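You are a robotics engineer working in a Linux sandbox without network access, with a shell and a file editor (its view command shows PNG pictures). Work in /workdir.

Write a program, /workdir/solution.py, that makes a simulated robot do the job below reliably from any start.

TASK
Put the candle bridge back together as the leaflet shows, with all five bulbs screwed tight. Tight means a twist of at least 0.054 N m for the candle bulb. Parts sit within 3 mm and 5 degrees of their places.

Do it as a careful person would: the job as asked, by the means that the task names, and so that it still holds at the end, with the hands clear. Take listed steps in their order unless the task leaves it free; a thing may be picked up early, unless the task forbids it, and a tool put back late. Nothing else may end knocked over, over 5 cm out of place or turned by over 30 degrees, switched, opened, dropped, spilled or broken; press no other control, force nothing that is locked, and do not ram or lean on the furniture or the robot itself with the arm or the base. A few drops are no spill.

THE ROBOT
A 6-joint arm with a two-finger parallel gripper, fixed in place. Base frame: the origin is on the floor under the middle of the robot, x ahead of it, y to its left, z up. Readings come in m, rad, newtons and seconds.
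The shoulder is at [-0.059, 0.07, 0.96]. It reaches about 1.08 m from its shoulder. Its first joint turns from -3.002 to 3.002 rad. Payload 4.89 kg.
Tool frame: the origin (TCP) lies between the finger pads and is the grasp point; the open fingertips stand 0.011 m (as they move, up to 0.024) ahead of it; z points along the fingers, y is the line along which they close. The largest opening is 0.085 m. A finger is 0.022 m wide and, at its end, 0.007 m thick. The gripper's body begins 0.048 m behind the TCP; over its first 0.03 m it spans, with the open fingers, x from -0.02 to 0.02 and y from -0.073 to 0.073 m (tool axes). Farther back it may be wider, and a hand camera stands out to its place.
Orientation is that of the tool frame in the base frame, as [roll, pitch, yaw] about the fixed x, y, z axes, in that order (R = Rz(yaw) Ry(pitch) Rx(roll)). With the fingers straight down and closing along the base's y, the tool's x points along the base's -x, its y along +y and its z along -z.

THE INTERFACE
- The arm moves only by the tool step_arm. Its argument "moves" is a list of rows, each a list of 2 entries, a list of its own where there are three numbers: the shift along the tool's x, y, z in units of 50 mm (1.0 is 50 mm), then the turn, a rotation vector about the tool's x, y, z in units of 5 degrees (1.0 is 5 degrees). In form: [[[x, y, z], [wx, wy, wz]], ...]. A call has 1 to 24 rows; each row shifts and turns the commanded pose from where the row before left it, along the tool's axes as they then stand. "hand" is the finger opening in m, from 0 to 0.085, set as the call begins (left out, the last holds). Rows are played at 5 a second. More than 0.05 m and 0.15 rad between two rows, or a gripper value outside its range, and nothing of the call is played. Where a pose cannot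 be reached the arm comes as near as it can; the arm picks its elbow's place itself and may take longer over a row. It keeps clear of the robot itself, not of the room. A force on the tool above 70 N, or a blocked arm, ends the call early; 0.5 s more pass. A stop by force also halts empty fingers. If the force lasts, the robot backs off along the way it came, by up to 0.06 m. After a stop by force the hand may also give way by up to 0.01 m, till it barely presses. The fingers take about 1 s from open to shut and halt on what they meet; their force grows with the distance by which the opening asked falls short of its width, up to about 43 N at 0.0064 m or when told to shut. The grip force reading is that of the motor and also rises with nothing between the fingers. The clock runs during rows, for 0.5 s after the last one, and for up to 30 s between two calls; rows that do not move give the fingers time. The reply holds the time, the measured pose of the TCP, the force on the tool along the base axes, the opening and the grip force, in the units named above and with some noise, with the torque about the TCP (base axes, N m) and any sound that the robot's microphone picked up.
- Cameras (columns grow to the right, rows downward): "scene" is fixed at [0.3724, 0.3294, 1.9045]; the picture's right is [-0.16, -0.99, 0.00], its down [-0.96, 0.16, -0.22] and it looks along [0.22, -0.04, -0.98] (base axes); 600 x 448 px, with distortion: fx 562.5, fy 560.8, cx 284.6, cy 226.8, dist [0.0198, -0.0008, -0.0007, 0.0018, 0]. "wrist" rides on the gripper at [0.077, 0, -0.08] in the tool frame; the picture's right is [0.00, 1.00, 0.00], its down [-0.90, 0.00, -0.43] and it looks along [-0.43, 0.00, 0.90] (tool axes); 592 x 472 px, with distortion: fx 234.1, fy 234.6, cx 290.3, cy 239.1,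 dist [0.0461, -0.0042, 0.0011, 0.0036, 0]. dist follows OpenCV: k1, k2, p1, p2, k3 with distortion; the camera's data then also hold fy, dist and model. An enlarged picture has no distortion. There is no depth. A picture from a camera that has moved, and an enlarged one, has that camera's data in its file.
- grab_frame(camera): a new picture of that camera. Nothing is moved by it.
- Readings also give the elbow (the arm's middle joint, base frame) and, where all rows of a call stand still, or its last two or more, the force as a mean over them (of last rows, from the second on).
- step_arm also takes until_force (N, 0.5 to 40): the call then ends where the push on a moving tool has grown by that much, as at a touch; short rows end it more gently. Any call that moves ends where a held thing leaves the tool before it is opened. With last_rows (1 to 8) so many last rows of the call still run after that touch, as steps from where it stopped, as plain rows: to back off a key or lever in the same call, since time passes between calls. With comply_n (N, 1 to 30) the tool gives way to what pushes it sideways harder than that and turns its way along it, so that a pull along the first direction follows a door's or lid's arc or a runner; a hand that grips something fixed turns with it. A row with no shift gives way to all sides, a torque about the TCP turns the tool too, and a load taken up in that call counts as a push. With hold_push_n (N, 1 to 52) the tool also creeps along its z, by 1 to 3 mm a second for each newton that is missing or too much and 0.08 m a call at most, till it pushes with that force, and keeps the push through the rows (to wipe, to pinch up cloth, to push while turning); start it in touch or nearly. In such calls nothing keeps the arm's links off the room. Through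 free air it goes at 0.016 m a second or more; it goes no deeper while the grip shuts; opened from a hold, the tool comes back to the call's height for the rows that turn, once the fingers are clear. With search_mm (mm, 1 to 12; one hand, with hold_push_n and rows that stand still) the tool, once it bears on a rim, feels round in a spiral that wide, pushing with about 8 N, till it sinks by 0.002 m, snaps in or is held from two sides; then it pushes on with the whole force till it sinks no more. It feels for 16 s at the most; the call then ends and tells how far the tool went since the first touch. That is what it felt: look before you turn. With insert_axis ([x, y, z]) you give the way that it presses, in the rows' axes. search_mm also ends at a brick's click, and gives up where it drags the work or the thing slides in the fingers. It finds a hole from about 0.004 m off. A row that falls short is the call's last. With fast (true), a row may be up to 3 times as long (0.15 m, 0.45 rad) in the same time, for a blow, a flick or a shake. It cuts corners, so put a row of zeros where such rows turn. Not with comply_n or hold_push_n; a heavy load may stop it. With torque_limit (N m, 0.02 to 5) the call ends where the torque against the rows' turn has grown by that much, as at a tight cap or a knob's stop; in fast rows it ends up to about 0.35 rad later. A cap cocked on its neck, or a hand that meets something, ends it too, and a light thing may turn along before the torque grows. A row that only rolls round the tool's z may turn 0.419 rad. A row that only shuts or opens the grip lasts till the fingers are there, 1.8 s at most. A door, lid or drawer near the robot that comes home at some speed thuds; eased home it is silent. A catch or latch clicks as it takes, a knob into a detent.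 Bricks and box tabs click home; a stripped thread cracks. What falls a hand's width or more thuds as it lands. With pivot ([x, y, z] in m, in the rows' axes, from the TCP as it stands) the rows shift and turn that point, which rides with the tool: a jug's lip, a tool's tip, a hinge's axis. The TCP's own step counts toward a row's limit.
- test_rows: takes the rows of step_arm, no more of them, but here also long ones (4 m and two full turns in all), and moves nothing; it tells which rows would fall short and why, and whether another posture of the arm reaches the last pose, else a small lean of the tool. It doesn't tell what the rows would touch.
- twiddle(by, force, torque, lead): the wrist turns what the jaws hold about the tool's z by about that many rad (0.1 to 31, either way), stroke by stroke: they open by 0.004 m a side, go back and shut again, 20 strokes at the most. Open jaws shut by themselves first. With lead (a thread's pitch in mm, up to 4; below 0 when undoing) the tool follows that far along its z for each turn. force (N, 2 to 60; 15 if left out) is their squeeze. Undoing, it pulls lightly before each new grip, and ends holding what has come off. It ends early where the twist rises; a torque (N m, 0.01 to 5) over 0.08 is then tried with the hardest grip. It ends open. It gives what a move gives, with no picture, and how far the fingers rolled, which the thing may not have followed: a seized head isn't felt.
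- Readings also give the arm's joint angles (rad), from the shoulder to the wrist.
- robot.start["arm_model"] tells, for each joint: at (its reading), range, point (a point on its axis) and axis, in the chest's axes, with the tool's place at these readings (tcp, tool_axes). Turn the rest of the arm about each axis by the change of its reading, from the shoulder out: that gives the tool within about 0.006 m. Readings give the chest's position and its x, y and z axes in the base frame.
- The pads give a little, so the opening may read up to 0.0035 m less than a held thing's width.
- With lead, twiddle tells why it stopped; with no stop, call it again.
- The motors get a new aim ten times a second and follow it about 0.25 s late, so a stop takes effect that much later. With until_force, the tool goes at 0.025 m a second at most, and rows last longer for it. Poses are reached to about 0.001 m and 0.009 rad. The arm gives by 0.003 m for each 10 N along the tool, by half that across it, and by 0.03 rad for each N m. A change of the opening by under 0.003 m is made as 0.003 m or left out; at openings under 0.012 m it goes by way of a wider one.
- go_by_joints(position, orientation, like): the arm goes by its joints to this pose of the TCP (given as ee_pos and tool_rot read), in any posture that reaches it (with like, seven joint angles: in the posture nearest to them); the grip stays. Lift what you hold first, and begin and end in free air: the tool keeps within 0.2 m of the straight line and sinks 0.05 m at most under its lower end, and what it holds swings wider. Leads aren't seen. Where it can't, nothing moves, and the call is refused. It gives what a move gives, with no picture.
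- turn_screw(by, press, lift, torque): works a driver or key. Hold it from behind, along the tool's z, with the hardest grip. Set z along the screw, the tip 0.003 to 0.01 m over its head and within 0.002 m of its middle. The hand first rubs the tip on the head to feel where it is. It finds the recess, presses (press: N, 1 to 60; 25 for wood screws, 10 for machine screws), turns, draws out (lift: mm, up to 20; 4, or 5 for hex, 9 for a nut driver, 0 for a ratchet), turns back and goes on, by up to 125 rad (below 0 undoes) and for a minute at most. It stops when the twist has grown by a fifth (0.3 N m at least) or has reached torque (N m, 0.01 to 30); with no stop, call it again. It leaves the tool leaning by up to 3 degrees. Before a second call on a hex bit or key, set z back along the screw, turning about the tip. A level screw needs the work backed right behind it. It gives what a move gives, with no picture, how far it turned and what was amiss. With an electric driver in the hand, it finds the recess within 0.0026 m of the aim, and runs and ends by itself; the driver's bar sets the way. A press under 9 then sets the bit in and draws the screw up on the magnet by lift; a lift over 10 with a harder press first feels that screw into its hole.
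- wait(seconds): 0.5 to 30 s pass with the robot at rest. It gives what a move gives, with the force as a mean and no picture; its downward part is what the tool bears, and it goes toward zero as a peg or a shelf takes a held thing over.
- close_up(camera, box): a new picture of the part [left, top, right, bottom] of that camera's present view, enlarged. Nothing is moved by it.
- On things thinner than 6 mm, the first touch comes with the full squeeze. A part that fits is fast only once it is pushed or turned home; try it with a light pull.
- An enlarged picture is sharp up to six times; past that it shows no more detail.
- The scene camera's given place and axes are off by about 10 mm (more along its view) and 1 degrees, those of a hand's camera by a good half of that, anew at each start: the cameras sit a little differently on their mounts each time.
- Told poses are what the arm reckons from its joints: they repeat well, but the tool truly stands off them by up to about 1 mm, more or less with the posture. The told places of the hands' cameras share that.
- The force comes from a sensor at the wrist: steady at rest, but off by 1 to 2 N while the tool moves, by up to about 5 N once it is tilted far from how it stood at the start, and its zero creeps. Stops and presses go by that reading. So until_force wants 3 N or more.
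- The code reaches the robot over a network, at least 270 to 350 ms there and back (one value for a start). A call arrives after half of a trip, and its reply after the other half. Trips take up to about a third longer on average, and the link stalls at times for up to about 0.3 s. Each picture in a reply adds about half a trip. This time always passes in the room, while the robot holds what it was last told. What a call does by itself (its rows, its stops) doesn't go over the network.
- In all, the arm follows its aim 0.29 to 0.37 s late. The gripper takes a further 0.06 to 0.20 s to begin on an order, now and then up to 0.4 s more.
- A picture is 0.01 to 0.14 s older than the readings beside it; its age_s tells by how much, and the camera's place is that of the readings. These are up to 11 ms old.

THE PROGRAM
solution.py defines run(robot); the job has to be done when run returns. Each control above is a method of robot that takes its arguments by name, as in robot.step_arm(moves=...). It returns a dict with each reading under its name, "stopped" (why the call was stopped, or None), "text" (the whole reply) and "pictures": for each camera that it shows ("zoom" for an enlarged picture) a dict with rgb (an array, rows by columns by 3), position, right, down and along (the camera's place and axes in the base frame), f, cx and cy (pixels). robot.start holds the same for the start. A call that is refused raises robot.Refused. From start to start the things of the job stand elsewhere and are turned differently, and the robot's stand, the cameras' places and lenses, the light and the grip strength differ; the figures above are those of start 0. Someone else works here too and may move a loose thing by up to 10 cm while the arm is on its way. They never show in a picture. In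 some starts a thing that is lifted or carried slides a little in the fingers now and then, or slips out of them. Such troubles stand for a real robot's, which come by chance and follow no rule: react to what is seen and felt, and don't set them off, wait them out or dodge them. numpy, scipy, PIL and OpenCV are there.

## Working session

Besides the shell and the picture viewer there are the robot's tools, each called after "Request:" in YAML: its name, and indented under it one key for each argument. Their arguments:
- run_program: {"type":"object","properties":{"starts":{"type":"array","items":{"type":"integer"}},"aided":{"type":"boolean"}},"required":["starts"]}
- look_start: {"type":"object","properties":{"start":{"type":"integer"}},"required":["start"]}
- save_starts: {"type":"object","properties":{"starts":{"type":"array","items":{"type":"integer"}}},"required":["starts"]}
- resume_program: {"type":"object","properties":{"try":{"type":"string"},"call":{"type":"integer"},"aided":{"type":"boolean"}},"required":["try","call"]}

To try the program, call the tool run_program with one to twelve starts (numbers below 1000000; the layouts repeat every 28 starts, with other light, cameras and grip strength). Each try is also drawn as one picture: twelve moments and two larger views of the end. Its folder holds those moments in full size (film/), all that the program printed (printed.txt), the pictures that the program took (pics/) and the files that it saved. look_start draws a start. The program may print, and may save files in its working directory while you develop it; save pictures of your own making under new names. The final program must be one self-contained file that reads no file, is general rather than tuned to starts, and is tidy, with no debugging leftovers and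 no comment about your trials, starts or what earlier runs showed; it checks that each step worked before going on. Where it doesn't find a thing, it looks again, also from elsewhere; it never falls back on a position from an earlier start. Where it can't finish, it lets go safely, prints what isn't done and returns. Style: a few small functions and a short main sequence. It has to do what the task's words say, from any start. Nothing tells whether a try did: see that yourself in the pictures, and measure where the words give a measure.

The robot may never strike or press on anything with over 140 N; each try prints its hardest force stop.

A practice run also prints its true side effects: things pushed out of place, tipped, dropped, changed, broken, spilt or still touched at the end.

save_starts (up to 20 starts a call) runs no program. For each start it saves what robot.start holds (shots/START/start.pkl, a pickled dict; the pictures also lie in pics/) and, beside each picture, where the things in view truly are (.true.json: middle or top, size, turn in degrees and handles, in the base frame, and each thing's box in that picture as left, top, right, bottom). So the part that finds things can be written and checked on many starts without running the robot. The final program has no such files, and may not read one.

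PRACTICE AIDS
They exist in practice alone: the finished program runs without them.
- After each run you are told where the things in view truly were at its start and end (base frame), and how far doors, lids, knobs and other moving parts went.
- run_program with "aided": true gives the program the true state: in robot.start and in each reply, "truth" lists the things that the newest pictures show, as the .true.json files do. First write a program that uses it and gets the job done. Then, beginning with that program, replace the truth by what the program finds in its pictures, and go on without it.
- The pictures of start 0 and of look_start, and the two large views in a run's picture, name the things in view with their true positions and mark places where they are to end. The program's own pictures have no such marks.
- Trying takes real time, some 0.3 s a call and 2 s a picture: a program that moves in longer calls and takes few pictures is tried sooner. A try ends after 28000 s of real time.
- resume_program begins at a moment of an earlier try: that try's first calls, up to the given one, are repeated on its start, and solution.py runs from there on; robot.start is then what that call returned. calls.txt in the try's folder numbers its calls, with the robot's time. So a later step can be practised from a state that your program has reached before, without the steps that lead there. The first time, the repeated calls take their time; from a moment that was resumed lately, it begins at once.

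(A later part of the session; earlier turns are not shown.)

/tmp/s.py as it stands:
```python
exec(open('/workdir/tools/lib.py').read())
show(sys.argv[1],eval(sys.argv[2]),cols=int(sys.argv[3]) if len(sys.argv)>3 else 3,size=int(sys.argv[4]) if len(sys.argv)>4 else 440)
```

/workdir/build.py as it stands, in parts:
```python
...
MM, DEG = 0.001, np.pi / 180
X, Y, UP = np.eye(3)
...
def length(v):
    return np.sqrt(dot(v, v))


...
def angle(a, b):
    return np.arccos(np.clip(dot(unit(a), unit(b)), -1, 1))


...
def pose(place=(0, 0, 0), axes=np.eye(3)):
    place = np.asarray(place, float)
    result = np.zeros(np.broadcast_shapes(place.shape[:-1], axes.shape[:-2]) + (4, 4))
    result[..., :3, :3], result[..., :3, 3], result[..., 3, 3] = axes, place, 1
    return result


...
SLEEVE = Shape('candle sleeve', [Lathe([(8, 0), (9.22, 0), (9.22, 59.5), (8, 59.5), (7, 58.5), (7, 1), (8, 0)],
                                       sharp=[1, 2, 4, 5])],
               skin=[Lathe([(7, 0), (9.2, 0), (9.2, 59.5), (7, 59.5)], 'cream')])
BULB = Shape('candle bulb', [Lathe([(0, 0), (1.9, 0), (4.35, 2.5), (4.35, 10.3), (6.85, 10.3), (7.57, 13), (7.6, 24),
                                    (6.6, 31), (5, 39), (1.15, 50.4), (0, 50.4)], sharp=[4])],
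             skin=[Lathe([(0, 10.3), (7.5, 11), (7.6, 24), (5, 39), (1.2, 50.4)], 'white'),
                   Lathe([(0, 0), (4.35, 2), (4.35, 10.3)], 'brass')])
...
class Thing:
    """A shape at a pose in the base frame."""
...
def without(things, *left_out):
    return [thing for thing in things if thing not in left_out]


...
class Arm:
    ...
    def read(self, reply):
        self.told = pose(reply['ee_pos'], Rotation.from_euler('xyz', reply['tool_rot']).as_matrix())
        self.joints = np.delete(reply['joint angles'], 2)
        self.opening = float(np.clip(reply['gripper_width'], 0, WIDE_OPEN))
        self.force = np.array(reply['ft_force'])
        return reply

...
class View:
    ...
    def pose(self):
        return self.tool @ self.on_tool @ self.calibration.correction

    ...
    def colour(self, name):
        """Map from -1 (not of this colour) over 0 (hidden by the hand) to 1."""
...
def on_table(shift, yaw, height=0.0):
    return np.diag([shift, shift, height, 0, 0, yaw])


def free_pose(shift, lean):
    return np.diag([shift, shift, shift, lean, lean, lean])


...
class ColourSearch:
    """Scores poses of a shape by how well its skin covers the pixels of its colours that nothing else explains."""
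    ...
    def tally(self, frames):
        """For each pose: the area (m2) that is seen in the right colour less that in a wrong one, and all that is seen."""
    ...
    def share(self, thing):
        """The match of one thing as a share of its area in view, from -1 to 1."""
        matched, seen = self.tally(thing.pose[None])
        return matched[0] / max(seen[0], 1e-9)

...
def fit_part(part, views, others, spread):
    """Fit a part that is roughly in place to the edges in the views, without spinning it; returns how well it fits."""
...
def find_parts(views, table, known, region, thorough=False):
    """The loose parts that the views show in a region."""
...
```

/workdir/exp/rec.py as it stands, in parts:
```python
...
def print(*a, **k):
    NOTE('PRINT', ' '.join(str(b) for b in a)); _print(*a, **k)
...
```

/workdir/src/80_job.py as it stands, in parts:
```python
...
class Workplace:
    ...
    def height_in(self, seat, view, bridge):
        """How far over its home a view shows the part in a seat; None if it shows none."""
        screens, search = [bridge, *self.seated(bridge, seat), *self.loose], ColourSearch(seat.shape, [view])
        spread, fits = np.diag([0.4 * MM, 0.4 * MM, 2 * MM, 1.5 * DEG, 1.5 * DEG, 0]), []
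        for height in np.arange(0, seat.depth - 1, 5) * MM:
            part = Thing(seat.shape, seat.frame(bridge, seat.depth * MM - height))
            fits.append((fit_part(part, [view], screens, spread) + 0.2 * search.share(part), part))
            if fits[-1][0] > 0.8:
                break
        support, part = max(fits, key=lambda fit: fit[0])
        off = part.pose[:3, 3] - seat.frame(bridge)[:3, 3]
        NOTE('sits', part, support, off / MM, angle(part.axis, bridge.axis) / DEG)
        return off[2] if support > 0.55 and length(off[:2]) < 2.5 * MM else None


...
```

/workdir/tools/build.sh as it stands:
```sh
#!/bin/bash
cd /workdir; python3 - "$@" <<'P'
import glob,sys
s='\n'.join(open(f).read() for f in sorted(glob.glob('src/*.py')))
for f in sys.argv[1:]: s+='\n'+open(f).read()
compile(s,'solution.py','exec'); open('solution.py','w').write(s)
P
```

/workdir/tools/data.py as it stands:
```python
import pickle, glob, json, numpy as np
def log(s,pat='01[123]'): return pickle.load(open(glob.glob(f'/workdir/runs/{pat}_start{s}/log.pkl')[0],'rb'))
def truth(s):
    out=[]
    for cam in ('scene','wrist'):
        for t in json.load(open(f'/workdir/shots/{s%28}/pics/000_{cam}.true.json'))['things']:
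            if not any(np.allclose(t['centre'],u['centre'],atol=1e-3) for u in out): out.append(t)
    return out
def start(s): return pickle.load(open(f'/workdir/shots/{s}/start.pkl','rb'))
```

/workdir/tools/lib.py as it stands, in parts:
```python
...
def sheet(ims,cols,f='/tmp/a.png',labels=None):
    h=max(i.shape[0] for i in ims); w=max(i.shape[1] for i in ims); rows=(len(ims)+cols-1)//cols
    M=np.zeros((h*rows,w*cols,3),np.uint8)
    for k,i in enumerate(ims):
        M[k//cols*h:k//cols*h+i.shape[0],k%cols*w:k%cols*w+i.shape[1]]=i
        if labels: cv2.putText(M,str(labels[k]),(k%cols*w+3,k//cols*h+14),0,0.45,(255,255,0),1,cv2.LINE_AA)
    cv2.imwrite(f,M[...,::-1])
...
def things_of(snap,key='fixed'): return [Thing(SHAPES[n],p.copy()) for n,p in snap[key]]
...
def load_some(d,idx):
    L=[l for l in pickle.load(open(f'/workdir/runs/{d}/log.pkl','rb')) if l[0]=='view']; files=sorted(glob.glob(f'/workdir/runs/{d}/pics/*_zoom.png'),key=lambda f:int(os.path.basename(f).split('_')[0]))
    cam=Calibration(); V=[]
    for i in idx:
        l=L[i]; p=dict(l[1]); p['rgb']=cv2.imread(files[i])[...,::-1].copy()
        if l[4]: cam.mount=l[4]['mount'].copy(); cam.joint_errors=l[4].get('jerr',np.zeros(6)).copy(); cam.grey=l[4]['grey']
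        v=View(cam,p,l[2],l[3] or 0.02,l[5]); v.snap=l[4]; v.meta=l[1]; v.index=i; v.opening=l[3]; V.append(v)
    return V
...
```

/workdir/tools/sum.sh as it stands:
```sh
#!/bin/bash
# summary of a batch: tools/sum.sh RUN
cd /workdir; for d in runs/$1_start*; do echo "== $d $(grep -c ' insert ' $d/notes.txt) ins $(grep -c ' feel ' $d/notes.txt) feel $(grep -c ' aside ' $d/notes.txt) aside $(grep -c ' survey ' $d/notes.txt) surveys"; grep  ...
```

View /tmp/a.png

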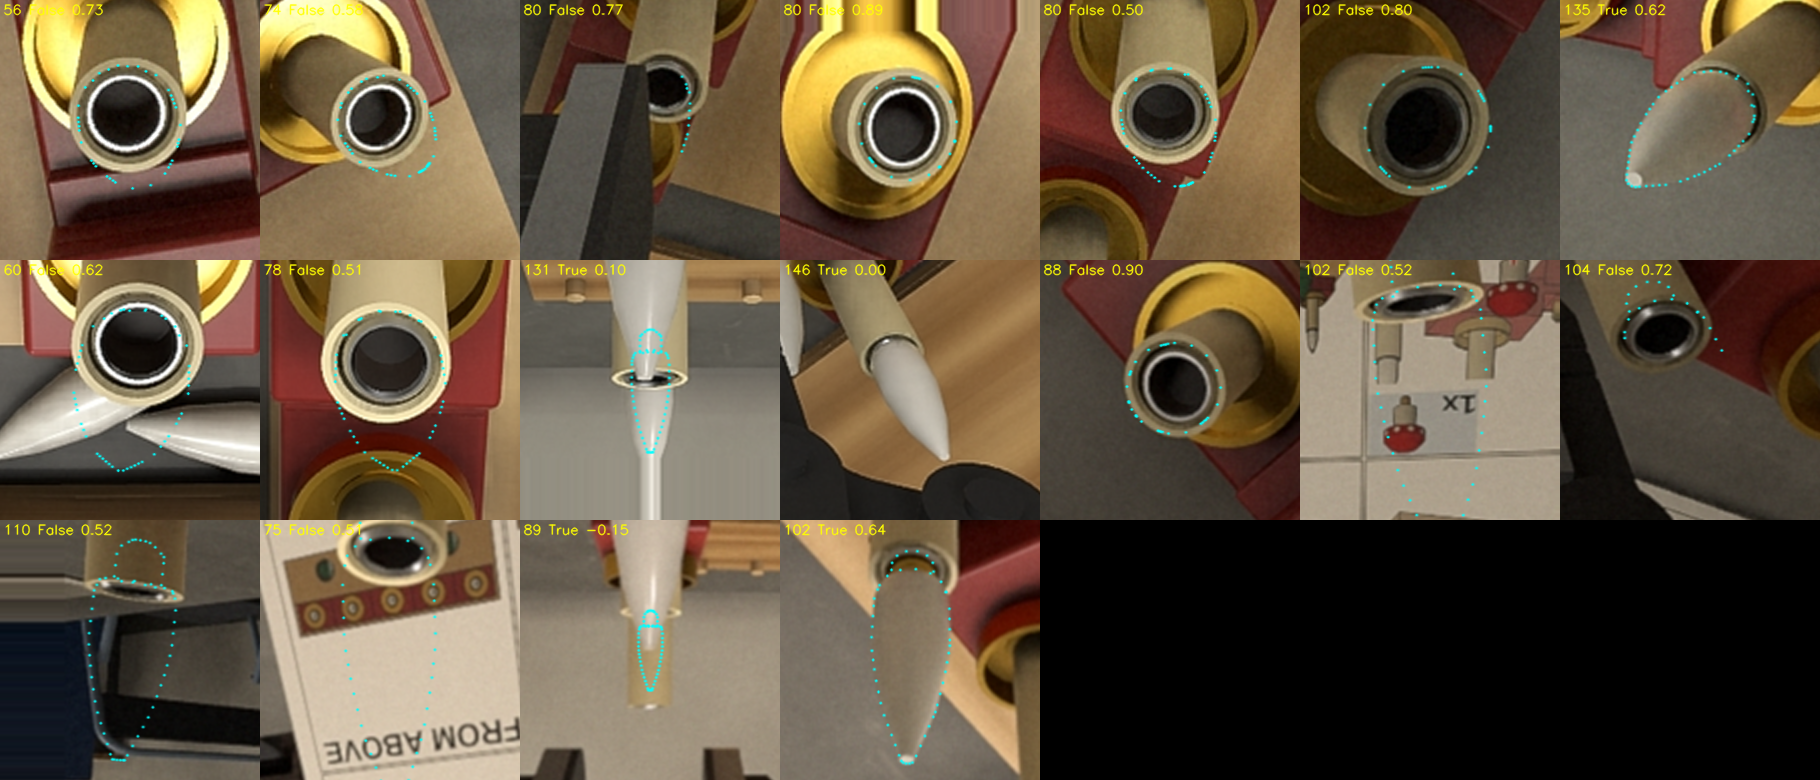

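```bash
cd /workdir && python3 - <<'E'
def sub(p,a,b):
    s=open(p).read(); assert s.count(a)==1,(p,a,s.count(a)); open(p,'w').write(s.replace(a,b))
p='src/80_job.py'
sub(p,"""        return off[2] if support > 0.55 and length(off[:2]) < 2.5 * MM else None
""","""        like_socket = seat.shape is BULB and angle(view.eye - part.middle, UP) < 20 * DEG
        return off[2] if support > 0.55 and length(off[:2]) < 2.5 * MM and not like_socket else None
""")
E
tools/build.sh exp/rec.py; cat /tmp/t30.py | head -60
```

```text
"""offline walk through a layout with ideal motions"""
exec(open('/workdir/tools/lib.py').read())
import types
L={**pickle.load(open('/tmp/lay2aNone.pkl','rb')),**pickle.load(open('/tmp/lay2bNone.pkl','rb'))}
class Dry(Job):
    def __init__(self,k):
        fx,lo=L[k,None]; T=[Thing(SHAPES[n],p.copy()) for n,p in fx]
        self.bridge,self.boards,self.leaflet,self.table,self.furniture=T[0],T[1:4],T[4],T[5],T[5:7]
        self.loose=[Thing(SHAPES[n],p.copy()) for n,p in lo]; self.loose=[p for p in self.loose if self.on_the_table(p.middle)]
        self.filled,self.failed,self.dragged,self.finished,self.held=[],[],[],[],None; self.log=[]; self.ims=[]
        J=joints_for(pose(self.bridge.middle+0.25*UP,axes_from(-UP,-unit(self.bridge.middle*[1,1,0]))))
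        self.arm=types.SimpleNamespace(tool=tool_at(J),joints=J,opening=0.085)
    def travel(self,goal,opening=None):
        arm=self.arm; load=self.held and carry(inverse(self.grip),self.held.hull)
        route(arm.joints,goal,max(arm.opening,opening or 0),self.things,load); arm.joints,arm.tool=goal,tool_at(goal)
        if opening is not None: arm.opening=opening
    def inspect(self,part): return part
    def pick(self,part,g):
        tool=g.frame@g.grip; self.travel(joints_for(shifted(tool,LIFT*way_up(tool))),g.opening); self.loose.remove(part); self.held,self.grip=part.shape,g.grip; self.arm.opening=g.width; self.g=g
        self.room=room_for_arm(joints_for(tool[None]),self.things,0.05)[0]
    def put_aside(self):
        places=free_places(self.held,self.table,self.things); frame,_=release_aside(self.held,*places,self.grip,self.arm.opening,self.things,self.arm.tool)
        self.travel(joints_for(shifted(frame@self.grip,LIFT*UP))); self.log.append('A%s%.1f'%(self.held.name.split()[-1][0],self.g.cost))
        if self.held in(BULB,SLEEVE) and frame[2,2]<0.95:
            frame=pose(frame[:3,3]*[1,1,0]+(self.table.pose[2,3]+self.held.high[0])*UP,axes_from(unit(frame[:3,2]*[1,1,0]),UP))
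        self.loose.append(Thing(self.held,frame)); self.held=None
    def insert(self,seat):
        frame,_=release_on_seat(seat,self.bridge,self.grip,self.arm.opening,self.things,self.arm.tool)
        self.travel(joints_for(pose(seat.frame(self.bridge,-HOVER)[:3,3],frame[:3,:3])@self.grip))
        if self.g.cost>5 or self.room<0.02: self.log.append('%s%.1f/%d'%(self.held.name.split()[-1][0],self.g.cost,self.room*1e3))
        self.held=None; self.filled.append(seat); self.finished.append(seat)
    def drag(self,part,start,stroke,shift):
        self.travel(joints_for(shifted(start,LIFT*UP)),0); self.dragged.append(part.middle)
        self.ims.append(topview(self.things+[Thing(part.shape,shifted(part.pose,shift))],part.middle+shift/2,0.12,300,[start,shifted(start,stroke)],0))
        self.log.append('DRAG(%s %d,t%d,r%d)'%(part.shape.name[-4:],length(shift)*1e3+.5,tilt(start)/DEG+.5,room_for_arm(joints_for(start[None]),self.things,0.05)[0]*1e3)); part.pose=shifted(part.pose,shift)
    def sweep(self,start,stroke):
        part=min(self.loose,key=lambda p:length(p.middle-start[:3,3])); self.ims.append(topview(self.things,part.middle+stroke/2,0.12,300,[start,shifted(start,stroke)],0))
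        self.log.append('SWEEP(%s %d)'%(part.shape.name,length(stroke)*1e3)); part.pose=shifted(part.pose,stroke)
if __name__=='__main__':
  ims=[];lab=[]
  for k in eval(sys.argv[1]):
    j=Dry(k); t=time.time()
    for seat in SEATS:
        for i in range(8):
            if seat in j.finished: break
            try: j.work_on(seat)
            except Trouble as e:
                j.log.append('!! %s: %s'%(seat,e)); j.held=None
                for p in j.loose:
                    if p.shape is seat.shape: j.ims.append(topview(j.things,p.middle,0.12,300))
                break
        else: j.log.append('!! LOOP %s'%str(seat))
    print(k,'%.0fs'%(time.time()-t),' '.join(j.log),flush=True); ims+=j.ims; lab+=[k]*len(j.ims)
  if ims: sheet(ims,4,sys.argv[2],labels=lab)
```

Request:
run_program:
  starts: [58,89,97,108]

```text
start 58: the program ran to its end; ended at 1716 s after 481 calls; force stops 0; side effects: none; picture: runs/041_start58/film.png
truly, at the start (base frame, m): candle bridge middle [0.691, 0.179, 0.821], turned -91.0 degrees; drip ring middle [0.684, 0.642, 0.746], turned 133.0 degrees; candle sleeve middle [0.759, 0.583, 0.77], turned -47.0 degrees; drip ring middle [0.853, 0.462, 0.746], turned 17.0 degrees; candle sleeve middle [0.503, 0.207, 0.77], turned 159.0 degrees; drip ring middle [0.617, 0.403, 0.758], turned -37.0 degrees; candle sleeve middle [0.788, 0.356, 0.77], turned -151.0 degrees; drip ring middle [0.579, 0.236, 0.746], turned -133.0 degrees; candle sleeve middle [0.811, 0.543, 0.77], turned 50.0 degrees; drip ring middle [0.554, 0.316, 0.746], turned 65.0 degrees; candle sleeve middle [0.844, 0.366, 0.77], turned 161.0 degrees; fir tree middle [0.514, 0.063, 0.777], turned 151.0 degrees; toadstool middle [0.828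, 0.008, 0.768], turned -22.0 degrees; fir tree middle [0.844, -0.14, 0.777], turned -114.0 degrees; candle bulb middle [0.497, -0.167, 0.748], turned -100.0 degrees; candle bulb middle [0.604, 0.02, 0.748], turned -139.0 degrees
truly, at the end (base frame, m): candle bridge middle [0.689, 0.179, 0.821], turned -91.0 degrees; drip ring middle [0.721, 0.248, 0.818], turned 133.0 degrees; candle sleeve middle [0.716, 0.039, 0.819], turned -81.0 degrees; drip ring middle [0.716, 0.039, 0.791], turned -44.0 degrees; candle sleeve middle [0.723, 0.318, 0.819], turned 167.0 degrees; drip ring middle [0.72, 0.178, 0.845], turned -35.0 degrees; candle sleeve middle [0.719, 0.178, 0.873], turned -148.0 degrees; drip ring middle [0.718, 0.108, 0.818], turned -137.0 degrees; candle sleeve middle [0.722, 0.248, 0.846], turned 34.0 degrees; drip ring middle [0.723, 0.318, 0.791], turned -9.0 degrees; candle sleeve middle [0.718, 0.108, 0.846], turned 158.0 degrees; fir tree middle [0.66, 0.285, 0.785], turned -57.0 degrees; toadstool middle [0.657, 0.18, 0.776], turned 75.0 degrees; fir tree middle [0.655, 0.075, 0.785], turned -83.0 degrees; candle bulb middle [0.721, 0.248, 0.891], turned 83.0 degrees; candle bulb middle [0.718, 0.108, 0.891], turned -112.0 degrees
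candle bulb at +0 mm: stopped in row 5: the held thing left the tool; the commanded pose is now the measured one
candle bulb at +0 mm: the candle bulb has slipped out of the fingers
the candle bridge is together and its bulbs are tight
real 1515 cpu 71 calls 481

start 89: the program ran to its end; ended at 1823 s after 493 calls; force stops 0; side effects: none; picture: runs/041_start89/film.png
truly, at the start (base frame, m): candle bridge middle [0.694, 0.259, 0.821], turned -93.0 degrees; drip ring middle [0.837, 0.703, 0.746], turned 20.0 degrees; candle sleeve middle [0.49, 0.537, 0.77], turned 35.0 degrees; drip ring middle [0.492, 0.381, 0.746], turned 125.0 degrees; candle sleeve middle [0.551, 0.402, 0.77], turned -74.0 degrees; drip ring middle [0.617, 0.702, 0.746], turned 172.0 degrees; candle sleeve middle [0.81, 0.512, 0.77], turned 154.0 degrees; drip ring middle [0.818, 0.421, 0.746], turned 107.0 degrees; candle sleeve middle [0.508, 0.47, 0.77], turned 154.0 degrees; drip ring middle [0.708, 0.679, 0.746], turned -167.0 degrees; candle sleeve middle [0.64, 0.484, 0.77], turned 39.0 degrees; fir tree middle [0.5, -0.102, 0.777], turned 15.0 degrees; toadstool middle [0.516, 0.134, 0.768], turned -12.0 degrees; fir tree middle [0.94, 0.004, 0.777], turned 125.0 degrees; candle bulb middle [0.851, 0.044, 0.748], turned -109.0 degrees; candle bulb middle [0.543, -0.1, 0.748], turned -3.0 degrees
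truly, at the end (base frame, m): candle bridge middle [0.694, 0.259, 0.821], turned -93.0 degrees; drip ring middle [0.731, 0.397, 0.791], turned -85.0 degrees; candle sleeve middle [0.724, 0.257, 0.873], turned 26.0 degrees; drip ring middle [0.719, 0.187, 0.818], turned 138.0 degrees; candle sleeve middle [0.719, 0.187, 0.846], turned -76.0 degrees; drip ring middle [0.715, 0.117, 0.791], turned 156.0 degrees; candle sleeve middle [0.732, 0.397, 0.819], turned 157.0 degrees; drip ring middle [0.727, 0.327, 0.818], turned 76.0 degrees; candle sleeve middle [0.728, 0.327, 0.846], turned 148.0 degrees; drip ring middle [0.724, 0.257, 0.845], turned -170.0 degrees; candle sleeve middle [0.716, 0.118, 0.819], turned 45.0 degrees; fir tree middle [0.655, 0.156, 0.785], turned 144.0 degrees; toadstool middle [0.661, 0.261, 0.776], turned 0.0 degrees; fir tree middle [0.668, 0.366, 0.785], turned 18.0 degrees; candle bulb middle [0.732, 0.397, 0.864], turned 84.0 degrees; candle bulb middle [0.723, 0.257, 0.918], turned -76.0 degrees
candle bulb at +140 mm: the fingers did not get hold of the candle bulb
the candle bridge is together and its bulbs are tight
real 1532 cpu 81 calls 493

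start 97: the program ran to its end; ended at 1774 s after 506 calls; force stops 0; side effects: none; picture: runs/041_start97/film.png
truly, at the start (base frame, m): candle bridge middle [0.714, 0.246, 0.821], turned -91.0 degrees; drip ring middle [0.507, 0.636, 0.746], turned -42.0 degrees; candle sleeve middle [0.475, 0.435, 0.77], turned 121.0 degrees; drip ring middle [0.582, 0.649, 0.746], turned 172.0 degrees; candle sleeve middle [0.667, 0.57, 0.782], turned 118.0 degrees; drip ring middle [0.597, 0.306, 0.746], turned -63.0 degrees; candle sleeve middle [0.579, 0.396, 0.77], turned -73.0 degrees; drip ring middle [0.716, 0.692, 0.746], turned -36.0 degrees; candle sleeve middle [0.538, 0.526, 0.782], turned -152.0 degrees; drip ring middle [0.785, 0.527, 0.758], turned -14.0 degrees; candle sleeve middle [0.706, 0.515, 0.782], turned -21.0 degrees; fir tree middle [0.551, 0.046, 0.777], turned -12.0 degrees; toadstool middle [0.855, -0.157, 0.768], turned -26.0 degrees; fir tree middle [0.569, 0.157, 0.777], turned -176.0 degrees; candle bulb middle [0.856, -0.058, 0.748], turned -84.0 degrees; candle bulb middle [0.58, 0.216, 0.748], turned -59.0 degrees
truly, at the end (base frame, m): candle bridge middle [0.715, 0.246, 0.821], turned -91.0 degrees; drip ring middle [0.744, 0.176, 0.818], turned -126.0 degrees; candle sleeve middle [0.747, 0.385, 0.819], turned 121.0 degrees; drip ring middle [0.746, 0.315, 0.818], turned -121.0 degrees; candle sleeve middle [0.745, 0.245, 0.873], turned 118.0 degrees; drip ring middle [0.747, 0.386, 0.791], turned -146.0 degrees; candle sleeve middle [0.743, 0.106, 0.819], turned -75.0 degrees; drip ring middle [0.743, 0.105, 0.791], turned -17.0 degrees; candle sleeve middle [0.744, 0.176, 0.846], turned -150.0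 degrees; drip ring middle [0.745, 0.246, 0.845], turned -30.0 degrees; candle sleeve middle [0.746, 0.316, 0.846], turned -17.0 degrees; fir tree middle [0.681, 0.141, 0.785], turned -98.0 degrees; toadstool middle [0.683, 0.246, 0.776], turned -7.0 degrees; fir tree middle [0.684, 0.352, 0.785], turned 86.0 degrees; candle bulb middle [0.747, 0.386, 0.864], turned 103.0 degrees; candle bulb middle [0.744, 0.176, 0.891], turned -172.0 degrees
candle sleeve at +0 mm: the candle sleeve is not where it was
candle sleeve at +0 mm: no candle sleeve is in view
the candle bridge is together and its bulbs are tight
real 1513 cpu 72 calls 506

start 108: the program ran to its end; ended at 1702 s after 452 calls; force stops 0; side effects: none; picture: runs/041_start108/film.png
truly, at the start (base frame, m): candle bridge middle [0.667, 0.341, 0.821], turned -90.0 degrees; drip ring middle [0.603, 0.748, 0.746], turned 99.0 degrees; candle sleeve middle [0.536, 0.433, 0.77], turned -67.0 degrees; drip ring middle [0.771, 0.461, 0.746], turned -122.0 degrees; candle sleeve middle [0.764, 0.666, 0.77], turned -85.0 degrees; drip ring middle [0.735, 0.739, 0.746], turned 85.0 degrees; candle sleeve middle [0.448, 0.457, 0.77], turned 81.0 degrees; drip ring middle [0.557, 0.489, 0.746], turned 35.0 degrees; candle sleeve middle [0.762, 0.522, 0.77], turned 36.0 degrees; drip ring middle [0.46, 0.576, 0.758], turned 31.0 degrees; candle sleeve middle [0.601, 0.596, 0.782], turned -163.0 degrees; fir tree middle [0.905, 0.083, 0.777], turned 30.0 degrees; toadstool middle [0.452, 0.2, 0.768], turned -174.0 degrees; fir tree middle [0.795, -0.059, 0.777], turned 157.0 degrees; candle bulb middle [0.413, 0.245, 0.748], turned -7.0 degrees; candle bulb middle [0.52, 0.292, 0.748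], turned -6.0 degrees
truly, at the end (base frame, m): candle bridge middle [0.664, 0.339, 0.821], turned -91.0 degrees; drip ring middle [0.696, 0.479, 0.791], turned -5.0 degrees; candle sleeve middle [0.694, 0.269, 0.846], turned -68.0 degrees; drip ring middle [0.694, 0.269, 0.818], turned -162.0 degrees; candle sleeve middle [0.696, 0.479, 0.819], turned -89.0 degrees; drip ring middle [0.693, 0.199, 0.791], turned 129.0 degrees; candle sleeve middle [0.695, 0.409, 0.846], turned 84.0 degrees; drip ring middle [0.695, 0.409, 0.818], turned 31.0 degrees; candle sleeve middle [0.694, 0.339, 0.873], turned 36.0 degrees; drip ring middle [0.694, 0.339, 0.845], turned 26.0 degrees; candle sleeve middle [0.693, 0.199, 0.819], turned -164.0 degrees; fir tree middle [0.634, 0.445, 0.785], turned -83.0 degrees; toadstool middle [0.632, 0.34, 0.776], turned -116.0 degrees; fir tree middle [0.631, 0.235, 0.785], turned -125.0 degrees; candle bulb middle [0.693, 0.199, 0.864], turned 173.0 degrees; candle bulb middle [0.696, 0.479, 0.864], turned 172.0 degrees
the candle bridge is together and its bulbs are tight
real 1508 cpu 72 calls 452
```

```bash
cd /workdir; tools/sum.sh 041; cat runs/041*/notes.txt | grep " free " | awk '{print $4,$7}' | tr -d ')' | sort -k2,2n | awk '{printf "%s:%s ", $1=="False"?"":$1,$2} END{print ""}' | tr -d ':'; grep -hE " (feel|felt) " runs/041*/notes.txt | cut -c1-160; ls runs/041_start58/film
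```

```text
== runs/041_start108 18 ins 1 feel 3 aside 0 surveys
v103 c307 touch <bulb [648 126 747] t89> stopped in row 12: FORCE 0.01 (-0.10 0.10 1.20) (-1.19 2.75 -0.00) 0.00
v103 c309 drag None (-2.24 5.17 -0.29) (-2.38 5.51 -0.00) (0.00 0.40 3.20)
v145 c452 PRINT the candle bridge is together and its bulbs are tight
== runs/041_start58 18 ins 2 feel 2 aside 1 surveys
v114 c351 touch <bulb [ 691 -201  748] t90> stopped in row 12: FORCE 0.05 (0.20 -0.10 0.10) (-3.23 -6.21 0.00) 0.00
v114 c353 drag None (-6.24 -11.35 -0.26) (-6.46 -12.42 -0.00) (0.60 0.40 3.70)
v116 c361 touch <bulb [ 688 -206  748] t90> stopped in row 11: FORCE -0.17 (0.90 0.20 0.00) (-3.21 -6.22 0.00) 0.00
v116 c363 drag None (-6.14 -12.18 0.02) (-6.42 -12.44 -0.00) (1.10 -1.10 3.10)
v119 c376 PRINT candle bulb at +0 mm: stopped in row 5: the held thing left the tool
v119 c377 PRINT candle bulb at +0 mm: the candle bulb has slipped out of the fingers
v158 c481 PRINT the candle bridge is together and its bulbs are tight
== runs/041_start89 18 ins 1 feel 1 aside 1 surveys
v87 c246 PRINT candle bulb at +140 mm: the fingers did not get hold of the candle bulb
v113 c333 sweep None (37.03 12.55 -0.03) (36.65 13.34 0.00) (-1.20 1.00 -1.40)
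v123 c358 touch <bulb [544 -93 747] t90> stopped in row 11: FORCE -0.05 (-0.80 -0.10 0.30) (1.41 -4.80 0.00) 8.00
v123 c360 drag None (3.36 -9.29 -0.85) (2.81 -9.55 -0.70) (-2.40 -0.90 4.00)
v125 c369 touch <bulb [546 -96 748] t90> stopped in row 13: FORCE -0.51 (-0.60 -0.20 0.40) (0.86 -2.88 0.00) 0.00
v125 c371 drag None (2.61 -6.78 -0.61) (1.71 -5.75 0.00) (-2.50 -1.50 6.40)
v127 c379 touch <bulb [ 547 -100  747] t89> stopped in row 12: FORCE -0.45 (-0.90 0.40 0.50) (1.46 -4.78 0.00) 0.00
v127 c381 drag None (2.39 -9.14 -0.15) (2.93 -9.56 0.00) (-2.20 0.70 6.00)
v129 c389 touch <bulb [ 549 -104  747] t90> stopped in row 12: FORCE -0.48 (-0.90 0.10 0.70) (1.44 -4.79 0.00) 0.00
v129 c391 drag None (2.33 -8.61 -0.38) (2.89 -9.57 0.00) (-2.30 0.90 5.50)
v160 c493 PRINT the candle bridge is together and its bulbs are tight
== runs/041_start97 18 ins 1 feel 2 aside 2 surveys
v72 c195 PRINT candle sleeve at +0 mm: the candle sleeve is not where it was
v72 c195 PRINT candle sleeve at +0 mm: no candle sleeve is in view
v126 c365 sweep None (173.20 0.05 0.40) (173.00 0.00 0.00) (-0.90 -0.10 -0.50)
v136 c389 touch <bulb [877  98 748] t89> stopped in row 13: FORCE -0.57 (-0.20 -0.20 0.60) (-3.96 -3.05 0.00) 0.00
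v136 c391 drag None (-7.69 -5.42 -0.48) (-7.92 -6.10 0.00) (1.10 0.10 4.70)
v138 c399 touch <bulb [873  96 748] t90> stopped in row 13: FORCE -0.71 (-0.10 -0.30 0.40) (-3.97 -3.04 0.00) 0.00
v138 c401 drag None (-7.55 -5.48 -0.62) (-7.93 -6.09 0.00) (0.20 0.80 3.50)
v169 c506 PRINT the candle bridge is together and its bulbs are tight
-1.40 -1.30 -1.00 -0.90 -0.90 -0.90 -0.90 -0.90 -0.80 -0.80 -0.80 -0.70 -0.70 -0.70 -0.70 -0.70 -0.70 -0.60 -0.60 -0.60 -0.60 -0.60 -0.60 -0.60 -0.60 -0.50 -0.50 -0.50 -0.50 -0.50 -0.50 -0.50 -0.40 -0.40 -0.40 -0.40 -0.40 -0.40 -0.40 -0.40 -0.40 -0.40 -0.40 -0.30 -0.30 -0.30 -0.30 -0.30 -0.30 -0.30 -0.30 -0.20 -0.20 -0.20 -0.20 -0.10 -0.10 -0.10 -0.10 -0.10 -0.10 -0.10 -0.10 -0.10 -0.10 0.00 0.00 0.00 0.00 0.00 0.00 0.00 0.00 0.10 0.20 0.20 0.20 0.30 0.30 0.30 0.50 
v111 c341 felt None
v111 c341 feel False 3.92 (-4.04 -2.26) (3.80 4.10 8.50)
v79 c222 felt stopped in row 1: it sank and bears again, or is held from two sides
v79 c222 feel True 4.42 (-2.68 -0.11) (-0.10 -0.90 1.60)
v87 c249 felt stopped in row 1: it sank and bears again, or is held from two sides
v87 c249 feel True 4.47 (-0.17 -3.23) (-0.70 -2.30 -0.50)
v137 c424 felt stopped in row 1: it sank and bears again, or is held from two sides
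v137 c424 feel True 3.43 (-0.57 -0.51) (-1.50 -1.10 2.90)
v154 c464 felt stopped in row 1: it sank and bears again, or is held from two sides
v154 c464 feel True 11.59 (1.71 1.03) (-1.30 -2.80 1.60)
00_0s.png
01_38s.png
02_96s.png
03_145s.png
04_217s.png
05_308s.png
06_488s.png
07_719s.png
08_1039s.png
09_1250s.png
10_1529s.png
11_1716s.png
```

View /workdir/runs/041_start58/film.png

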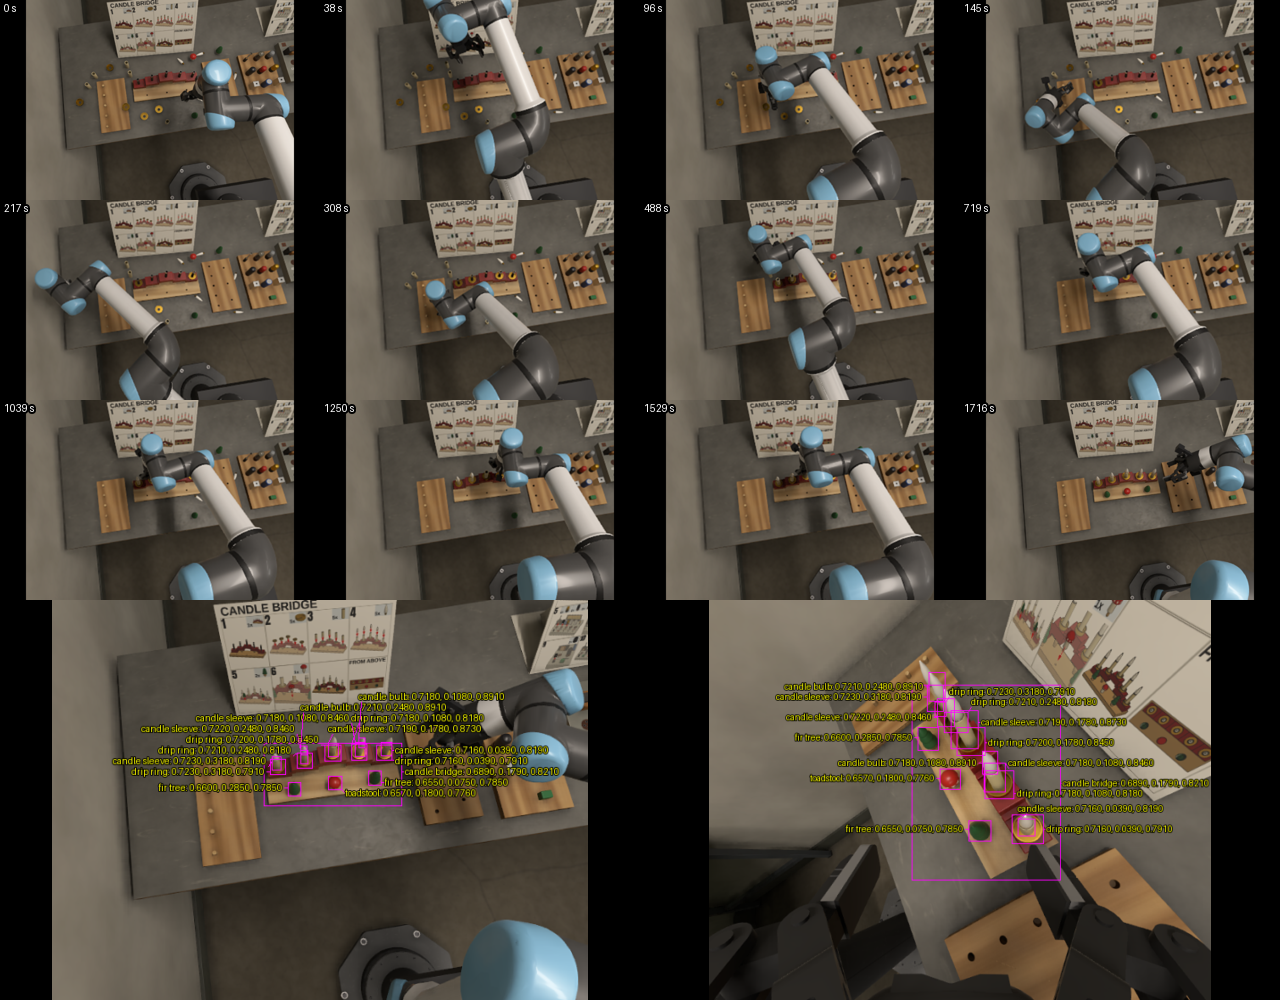

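```bash
cd /workdir && grep -E "^v(109|11[0-3]) " runs/041_start108/notes.txt | cut -c1-200; echo; grep -E "^v(7[6-9]|8[0-9]|90) " runs/041_start89/notes.txt | cut -c1-220; echo; grep -E "^v(11[7-9]|12[0-9]) " runs/041_start58/notes.txt | cut -c1-220;  grep -E "^v(7[0-9]|8[0-3]) " runs/041_start97/notes.txt | cut -c1-260
```

```text
v109 c332 pre <bulb [492 377 747] t89> 0.97 (0.10 -0.23 0.00)
v109 c334 grip None 1.11 14.90 15.20 (-0.60 -2.00 0.50)
v109 c335 free False (-0.60 0.10 -0.10)
v110 c338 held <bulb [697 271 924] t2> 0.87 (-0.03 -0.51 -0.52) 1.64
v111 c339 slid (0.96) (-0.16 0.26 -0.46)
v111 c339 bridge <bridge [666 341 822] t0>
v111 c340 insert stopped in row 9: FORCE 3.32 8.00 (0.06 -0.16) (-2.10 0.40 2.00)
v111 c341 felt None
v111 c341 feel False 3.92 (-4.04 -2.26) (3.80 4.10 8.50)
v112 c344 slid (0.75) (-2.40 -0.99 0.33)
v112 c344 bridge <bridge [664 340 823] t0>
v112 c344 sits <bulb [694 270 896] t0> 0.98 (0.56 0.25 5.55) 0.32
v113 c346 slid (0.92) (0.31 -0.16 0.26)
v113 c346 bridge <bridge [664 340 823] t0>
v113 c348 twiddle the twist at the wrist rose to the torque asked for 19.18 903.67
v113 c349 twiddle the twist at the wrist rose to the torque asked for 0.02 903.87

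v76 c208 slid (0.70 0.67 0.61) (0.12 -0.24 0.21)
v76 c208 bridge <bridge [694 260 823] t0>
v76 c208 sits <sleeve [724 257 874] t0> 1.13 (-0.02 -0.54 0.95) 0.20
v78 c212 inspect <bulb [851  44 748] t89> [<bulb [851  44 748] t89> <bulb [827  88 748] t90>] []
v78 c212 plan cost 2.5 tilt 39/50 w 15.2+5.0
v79 c215 pre <bulb [851  44 748] t89> 0.98 (0.20 -0.10 0.00)
v79 c217 grip None 1.46 15.10 15.20 (-1.00 -1.40 1.30)
v79 c218 free False (-0.70 0.30 -0.40)
v80 c221 held <bulb [732 397 897] t1> 0.98 (0.52 -0.62 -0.71) 1.29
v81 c222 slid (0.88) (-0.53 0.68 0.49)
v81 c222 bridge <bridge [693 260 823] t0>
v81 c223 insert stopped in row 10: FORCE 4.88 8.00 (0.02 0.65) (-0.80 2.70 4.20)
v82 c226 slid (0.86) (-0.02 -0.25 0.28)
v82 c226 bridge <bridge [693 259 823] t0>
v82 c226 sits <bulb [732 398 870] t0> 0.85 (-0.17 0.47 6.08) 0.46
v83 c228 slid (0.89) (0.10 0.37 0.84)
v83 c228 bridge <bridge [694 260 824] t0>
v83 c230 twiddle None 16.41 877.33
v83 c231 twiddle the twist at the wrist rose to the torque asked for 2.32 876.82
v83 c232 twiddle the twist at the wrist rose to the torque asked for 0.02 876.93
v84 c235 slid (0.83) (-0.39 -0.05 0.23)
v84 c235 bridge <bridge [693 260 823] t0>
v84 c235 sits <bulb [732 398 865] t0> 1.06 (0.31 0.28 0.34) 0.42
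v86 c239 inspect <bulb [827  88 748] t90> [<bulb [827  88 748] t89>] []
v86 c239 plan cost 2.6 tilt 29/60 w 15.2+5.0
v87 c242 pre <bulb [827  89 748] t89> 0.97 (-0.05 0.54 0.00)
v87 c244 grip None 0.40 0.00 15.20 (-0.40 1.60 0.40)
v87 c246 PRINT candle bulb at +140 mm: the fingers did not get hold of the candle bulb
v89 c250 inspect <bulb [557 268 748] t90> [<bulb [557 268 748] t89> <bulb [550 216 748] t90>] []
v89 c250 plan cost 2.4 tilt 39/50 w 15.2+5.0
v90 c252 pre <bulb [557 268 748] t89> 0.97 (-0.11 0.31 0.00)
v90 c254 grip None 0.10 15.10 15.20 (-0.80 1.50 2.70)
v90 c255 free False (0.10 -0.70 -0.70)

v118 c369 inspect <bulb [ 684 -212  748] t90> [<bulb [ 682 -215  748] t90>] []
v118 c369 plan cost 3.4 tilt 0/90 w 48.0+5.0
v119 c371 pre <bulb [ 683 -214  748] t90> 1.00 (0.25 0.39 0.00)
v119 c373 grip None 0.47 49.30 48.00 (0.60 0.30 -0.80)
v119 c374 free False (0.30 0.60 0.30)
v119 c376 PRINT candle bulb at +0 mm: stopped in row 5: the held thing left the tool
v119 c377 PRINT candle bulb at +0 mm: the candle bulb has slipped out of the fingers
v127 c393 survey False [<tree [514  61 778] t0> <tree [ 844 -143  779] t0> <toadstool [828   5 770] t0> <bulb [ 653 -165  771] t89>]
v128 c394 slid (0.90) (0.47 0.77 -0.03)
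v128 c394 bridge <bridge [690 177 824] t0>
v128 c394 sits <bulb [720 176 917] t1> 0.29 (0.18 0.15 -1.93) 0.72
v129 c396 slid (0.66 0.64 0.57) (-0.37 -0.34 -0.45)
v129 c396 bridge <bridge [690 177 824] t0>
v129 c396 sits <bulb [720 176 916] t3> 0.31 (-0.28 0.77 -2.21) 2.87
v70 c191 slid (0.81) (-0.27 0.05 -0.02)
v70 c191 bridge <bridge [714 245 823] t0>
v70 c191 sits <sleeve [744 175 847] t0> 1.08 (0.60 0.11 0.89) 0.03
v72 c195 inspect <sleeve [668 569 783] t0> [] []
v72 c195 PRINT candle sleeve at +0 mm: the candle sleeve is not where it was
v72 c195 PRINT candle sleeve at +0 mm: no candle sleeve is in view
v80 c211 survey False [<tree [569 157 778] t0> <tree [550  45 778] t1> <toadstool [ 855 -158  768] t0> <sleeve [668 569 782] t0> <bulb [619  81 748] t89> <bulb [683  48 749] t89> <bulb [580 214 749] t90> <bulb [855 -59 748] t90> <bulb [ 481 -103  747] t90>]
v81 c212 slid (0.81) (0.43 -0.40 -0.20)
v81 c212 bridge <bridge [715 244 823] t0>
v81 c212 sits <sleeve [746 246 877] t2> 0.22 (1.22 3.04 4.84) 2.09
v82 c214 slid (0.92) (0.18 0.27 0.38)
v82 c214 bridge <bridge [715 244 823] t0>
v82 c214 sits <sleeve [744 243 900] t4> 0.34 (-3.14 -1.68 27.10) 4.18
v83 c216 slid (0.75) (-0.67 0.59 -0.24)
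v83 c216 bridge <bridge [714 245 823] t0>
v83 c216 sits <sleeve [744 242 866] t5> 0.09 (1.64 -4.59 -6.00) 5.11
```

```bash
cd /workdir && python3 /tmp/s.py 041_start97 "[71,72,84,85]" 4 440;  grep -E "^v(8[4-9]) " runs/041_start97/notes.txt | cut -c1-200
```

```text
v85 c220 inspect <sleeve [668 569 782] t0> [<sleeve [668 569 783] t0>] []
v85 c220 plan cost 0.7 tilt 0/0 w 18.4+5.0
v86 c223 pre <sleeve [668 569 783] t0> 0.96 (-0.28 0.26 0.00)
v86 c225 grip None 0.53 18.00 18.44 (0.00 -0.30 0.30)
v86 c226 free False (0.50 0.00 -0.50)
v87 c229 held <sleeve [745 244 956] t0> 0.70 (-0.16 -0.34 -0.13) 0.32
v88 c230 slid (0.75) (-0.26 1.27 0.45)
v88 c230 bridge <bridge [714 245 824] t0>
v88 c231 insert None 59.45 60.00 (0.38 0.06) (-0.10 -0.10 0.80)
v89 c234 slid (0.75) (0.24 -0.41 0.65)
v89 c234 bridge <bridge [715 245 824] t0>
v89 c234 sits <sleeve [744 244 873] t0> 1.14 (-0.19 0.05 -0.80) 0.08
```

View /tmp/a.png

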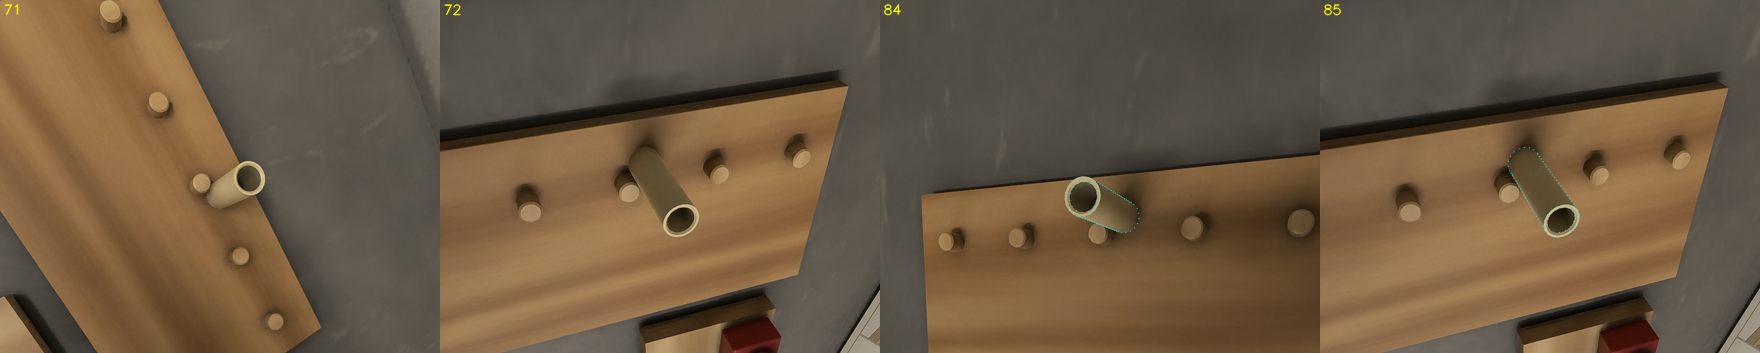

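```bash
cd /workdir && cat > /tmp/i1.py <<'E'
exec(open('/workdir/tools/lib.py').read())
V=load_some('041_start97',[71,72]); s=V[1].snap; T=things_of(s); L=things_of(s,'loose'); table=T[5]; solids=T[:5]+T[7:]
part=min(L,key=lambda p:length(p.middle-[0.668,0.569,0.783])); rest=without(L,part)
near=lambda p: length((p-part.middle)[...,:2])<70*MM
_l=likeliest
def likeliest(search,seeds,spread,table,others):
    m,p=_l(search,seeds,spread,table,others)
    if p.shape is SLEEVE: print('   ',p.shape.name,'%.2f'%m,'%.2f'%search.share(p),(p.middle-part.middle)/MM,angle(p.axis,UP)/DEG)
    return m,p
for k in range(3):
    print([(p.shape.name,p.middle) for p in find_parts(V,table,solids+rest,near)])
S=ColourSearch(SLEEVE,V); print(S.tally(part.pose[None]),SLEEVE.one_side,S.share(part))
print(fit_part(Thing(SLEEVE,part.pose),V,solids,on_table(3*MM,7*DEG)+free_pose(0.3*MM,0.5*DEG)))
sheet([np.uint8(127*(1+v.colour('cream')))[...,None].repeat(3,2) for v in V],2)
E
python3 /tmp/i1.py
```

```text
    candle sleeve 0.26 0.31 [ -0.116   2.335 -21.3  ] 89.2661008152377
    candle sleeve 1.06 0.64 [-0.095  0.056  0.165] 0.12417983524706724
[('candle sleeve', array([0.668, 0.569, 0.783]))]
    candle sleeve 1.06 0.64 [-0.103  0.069  0.185] 0.11205087462932485
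[('candle sleeve', array([0.668, 0.569, 0.783]))]
    candle sleeve 1.07 0.64 [-0.097  0.067  0.165] 0.10930040342173289
[('candle sleeve', array([0.668, 0.569, 0.783]))]
(array([0.001]), array([0.001])) 0.0009158370903744966 0.6321109955268643
0.8688320841485291
```

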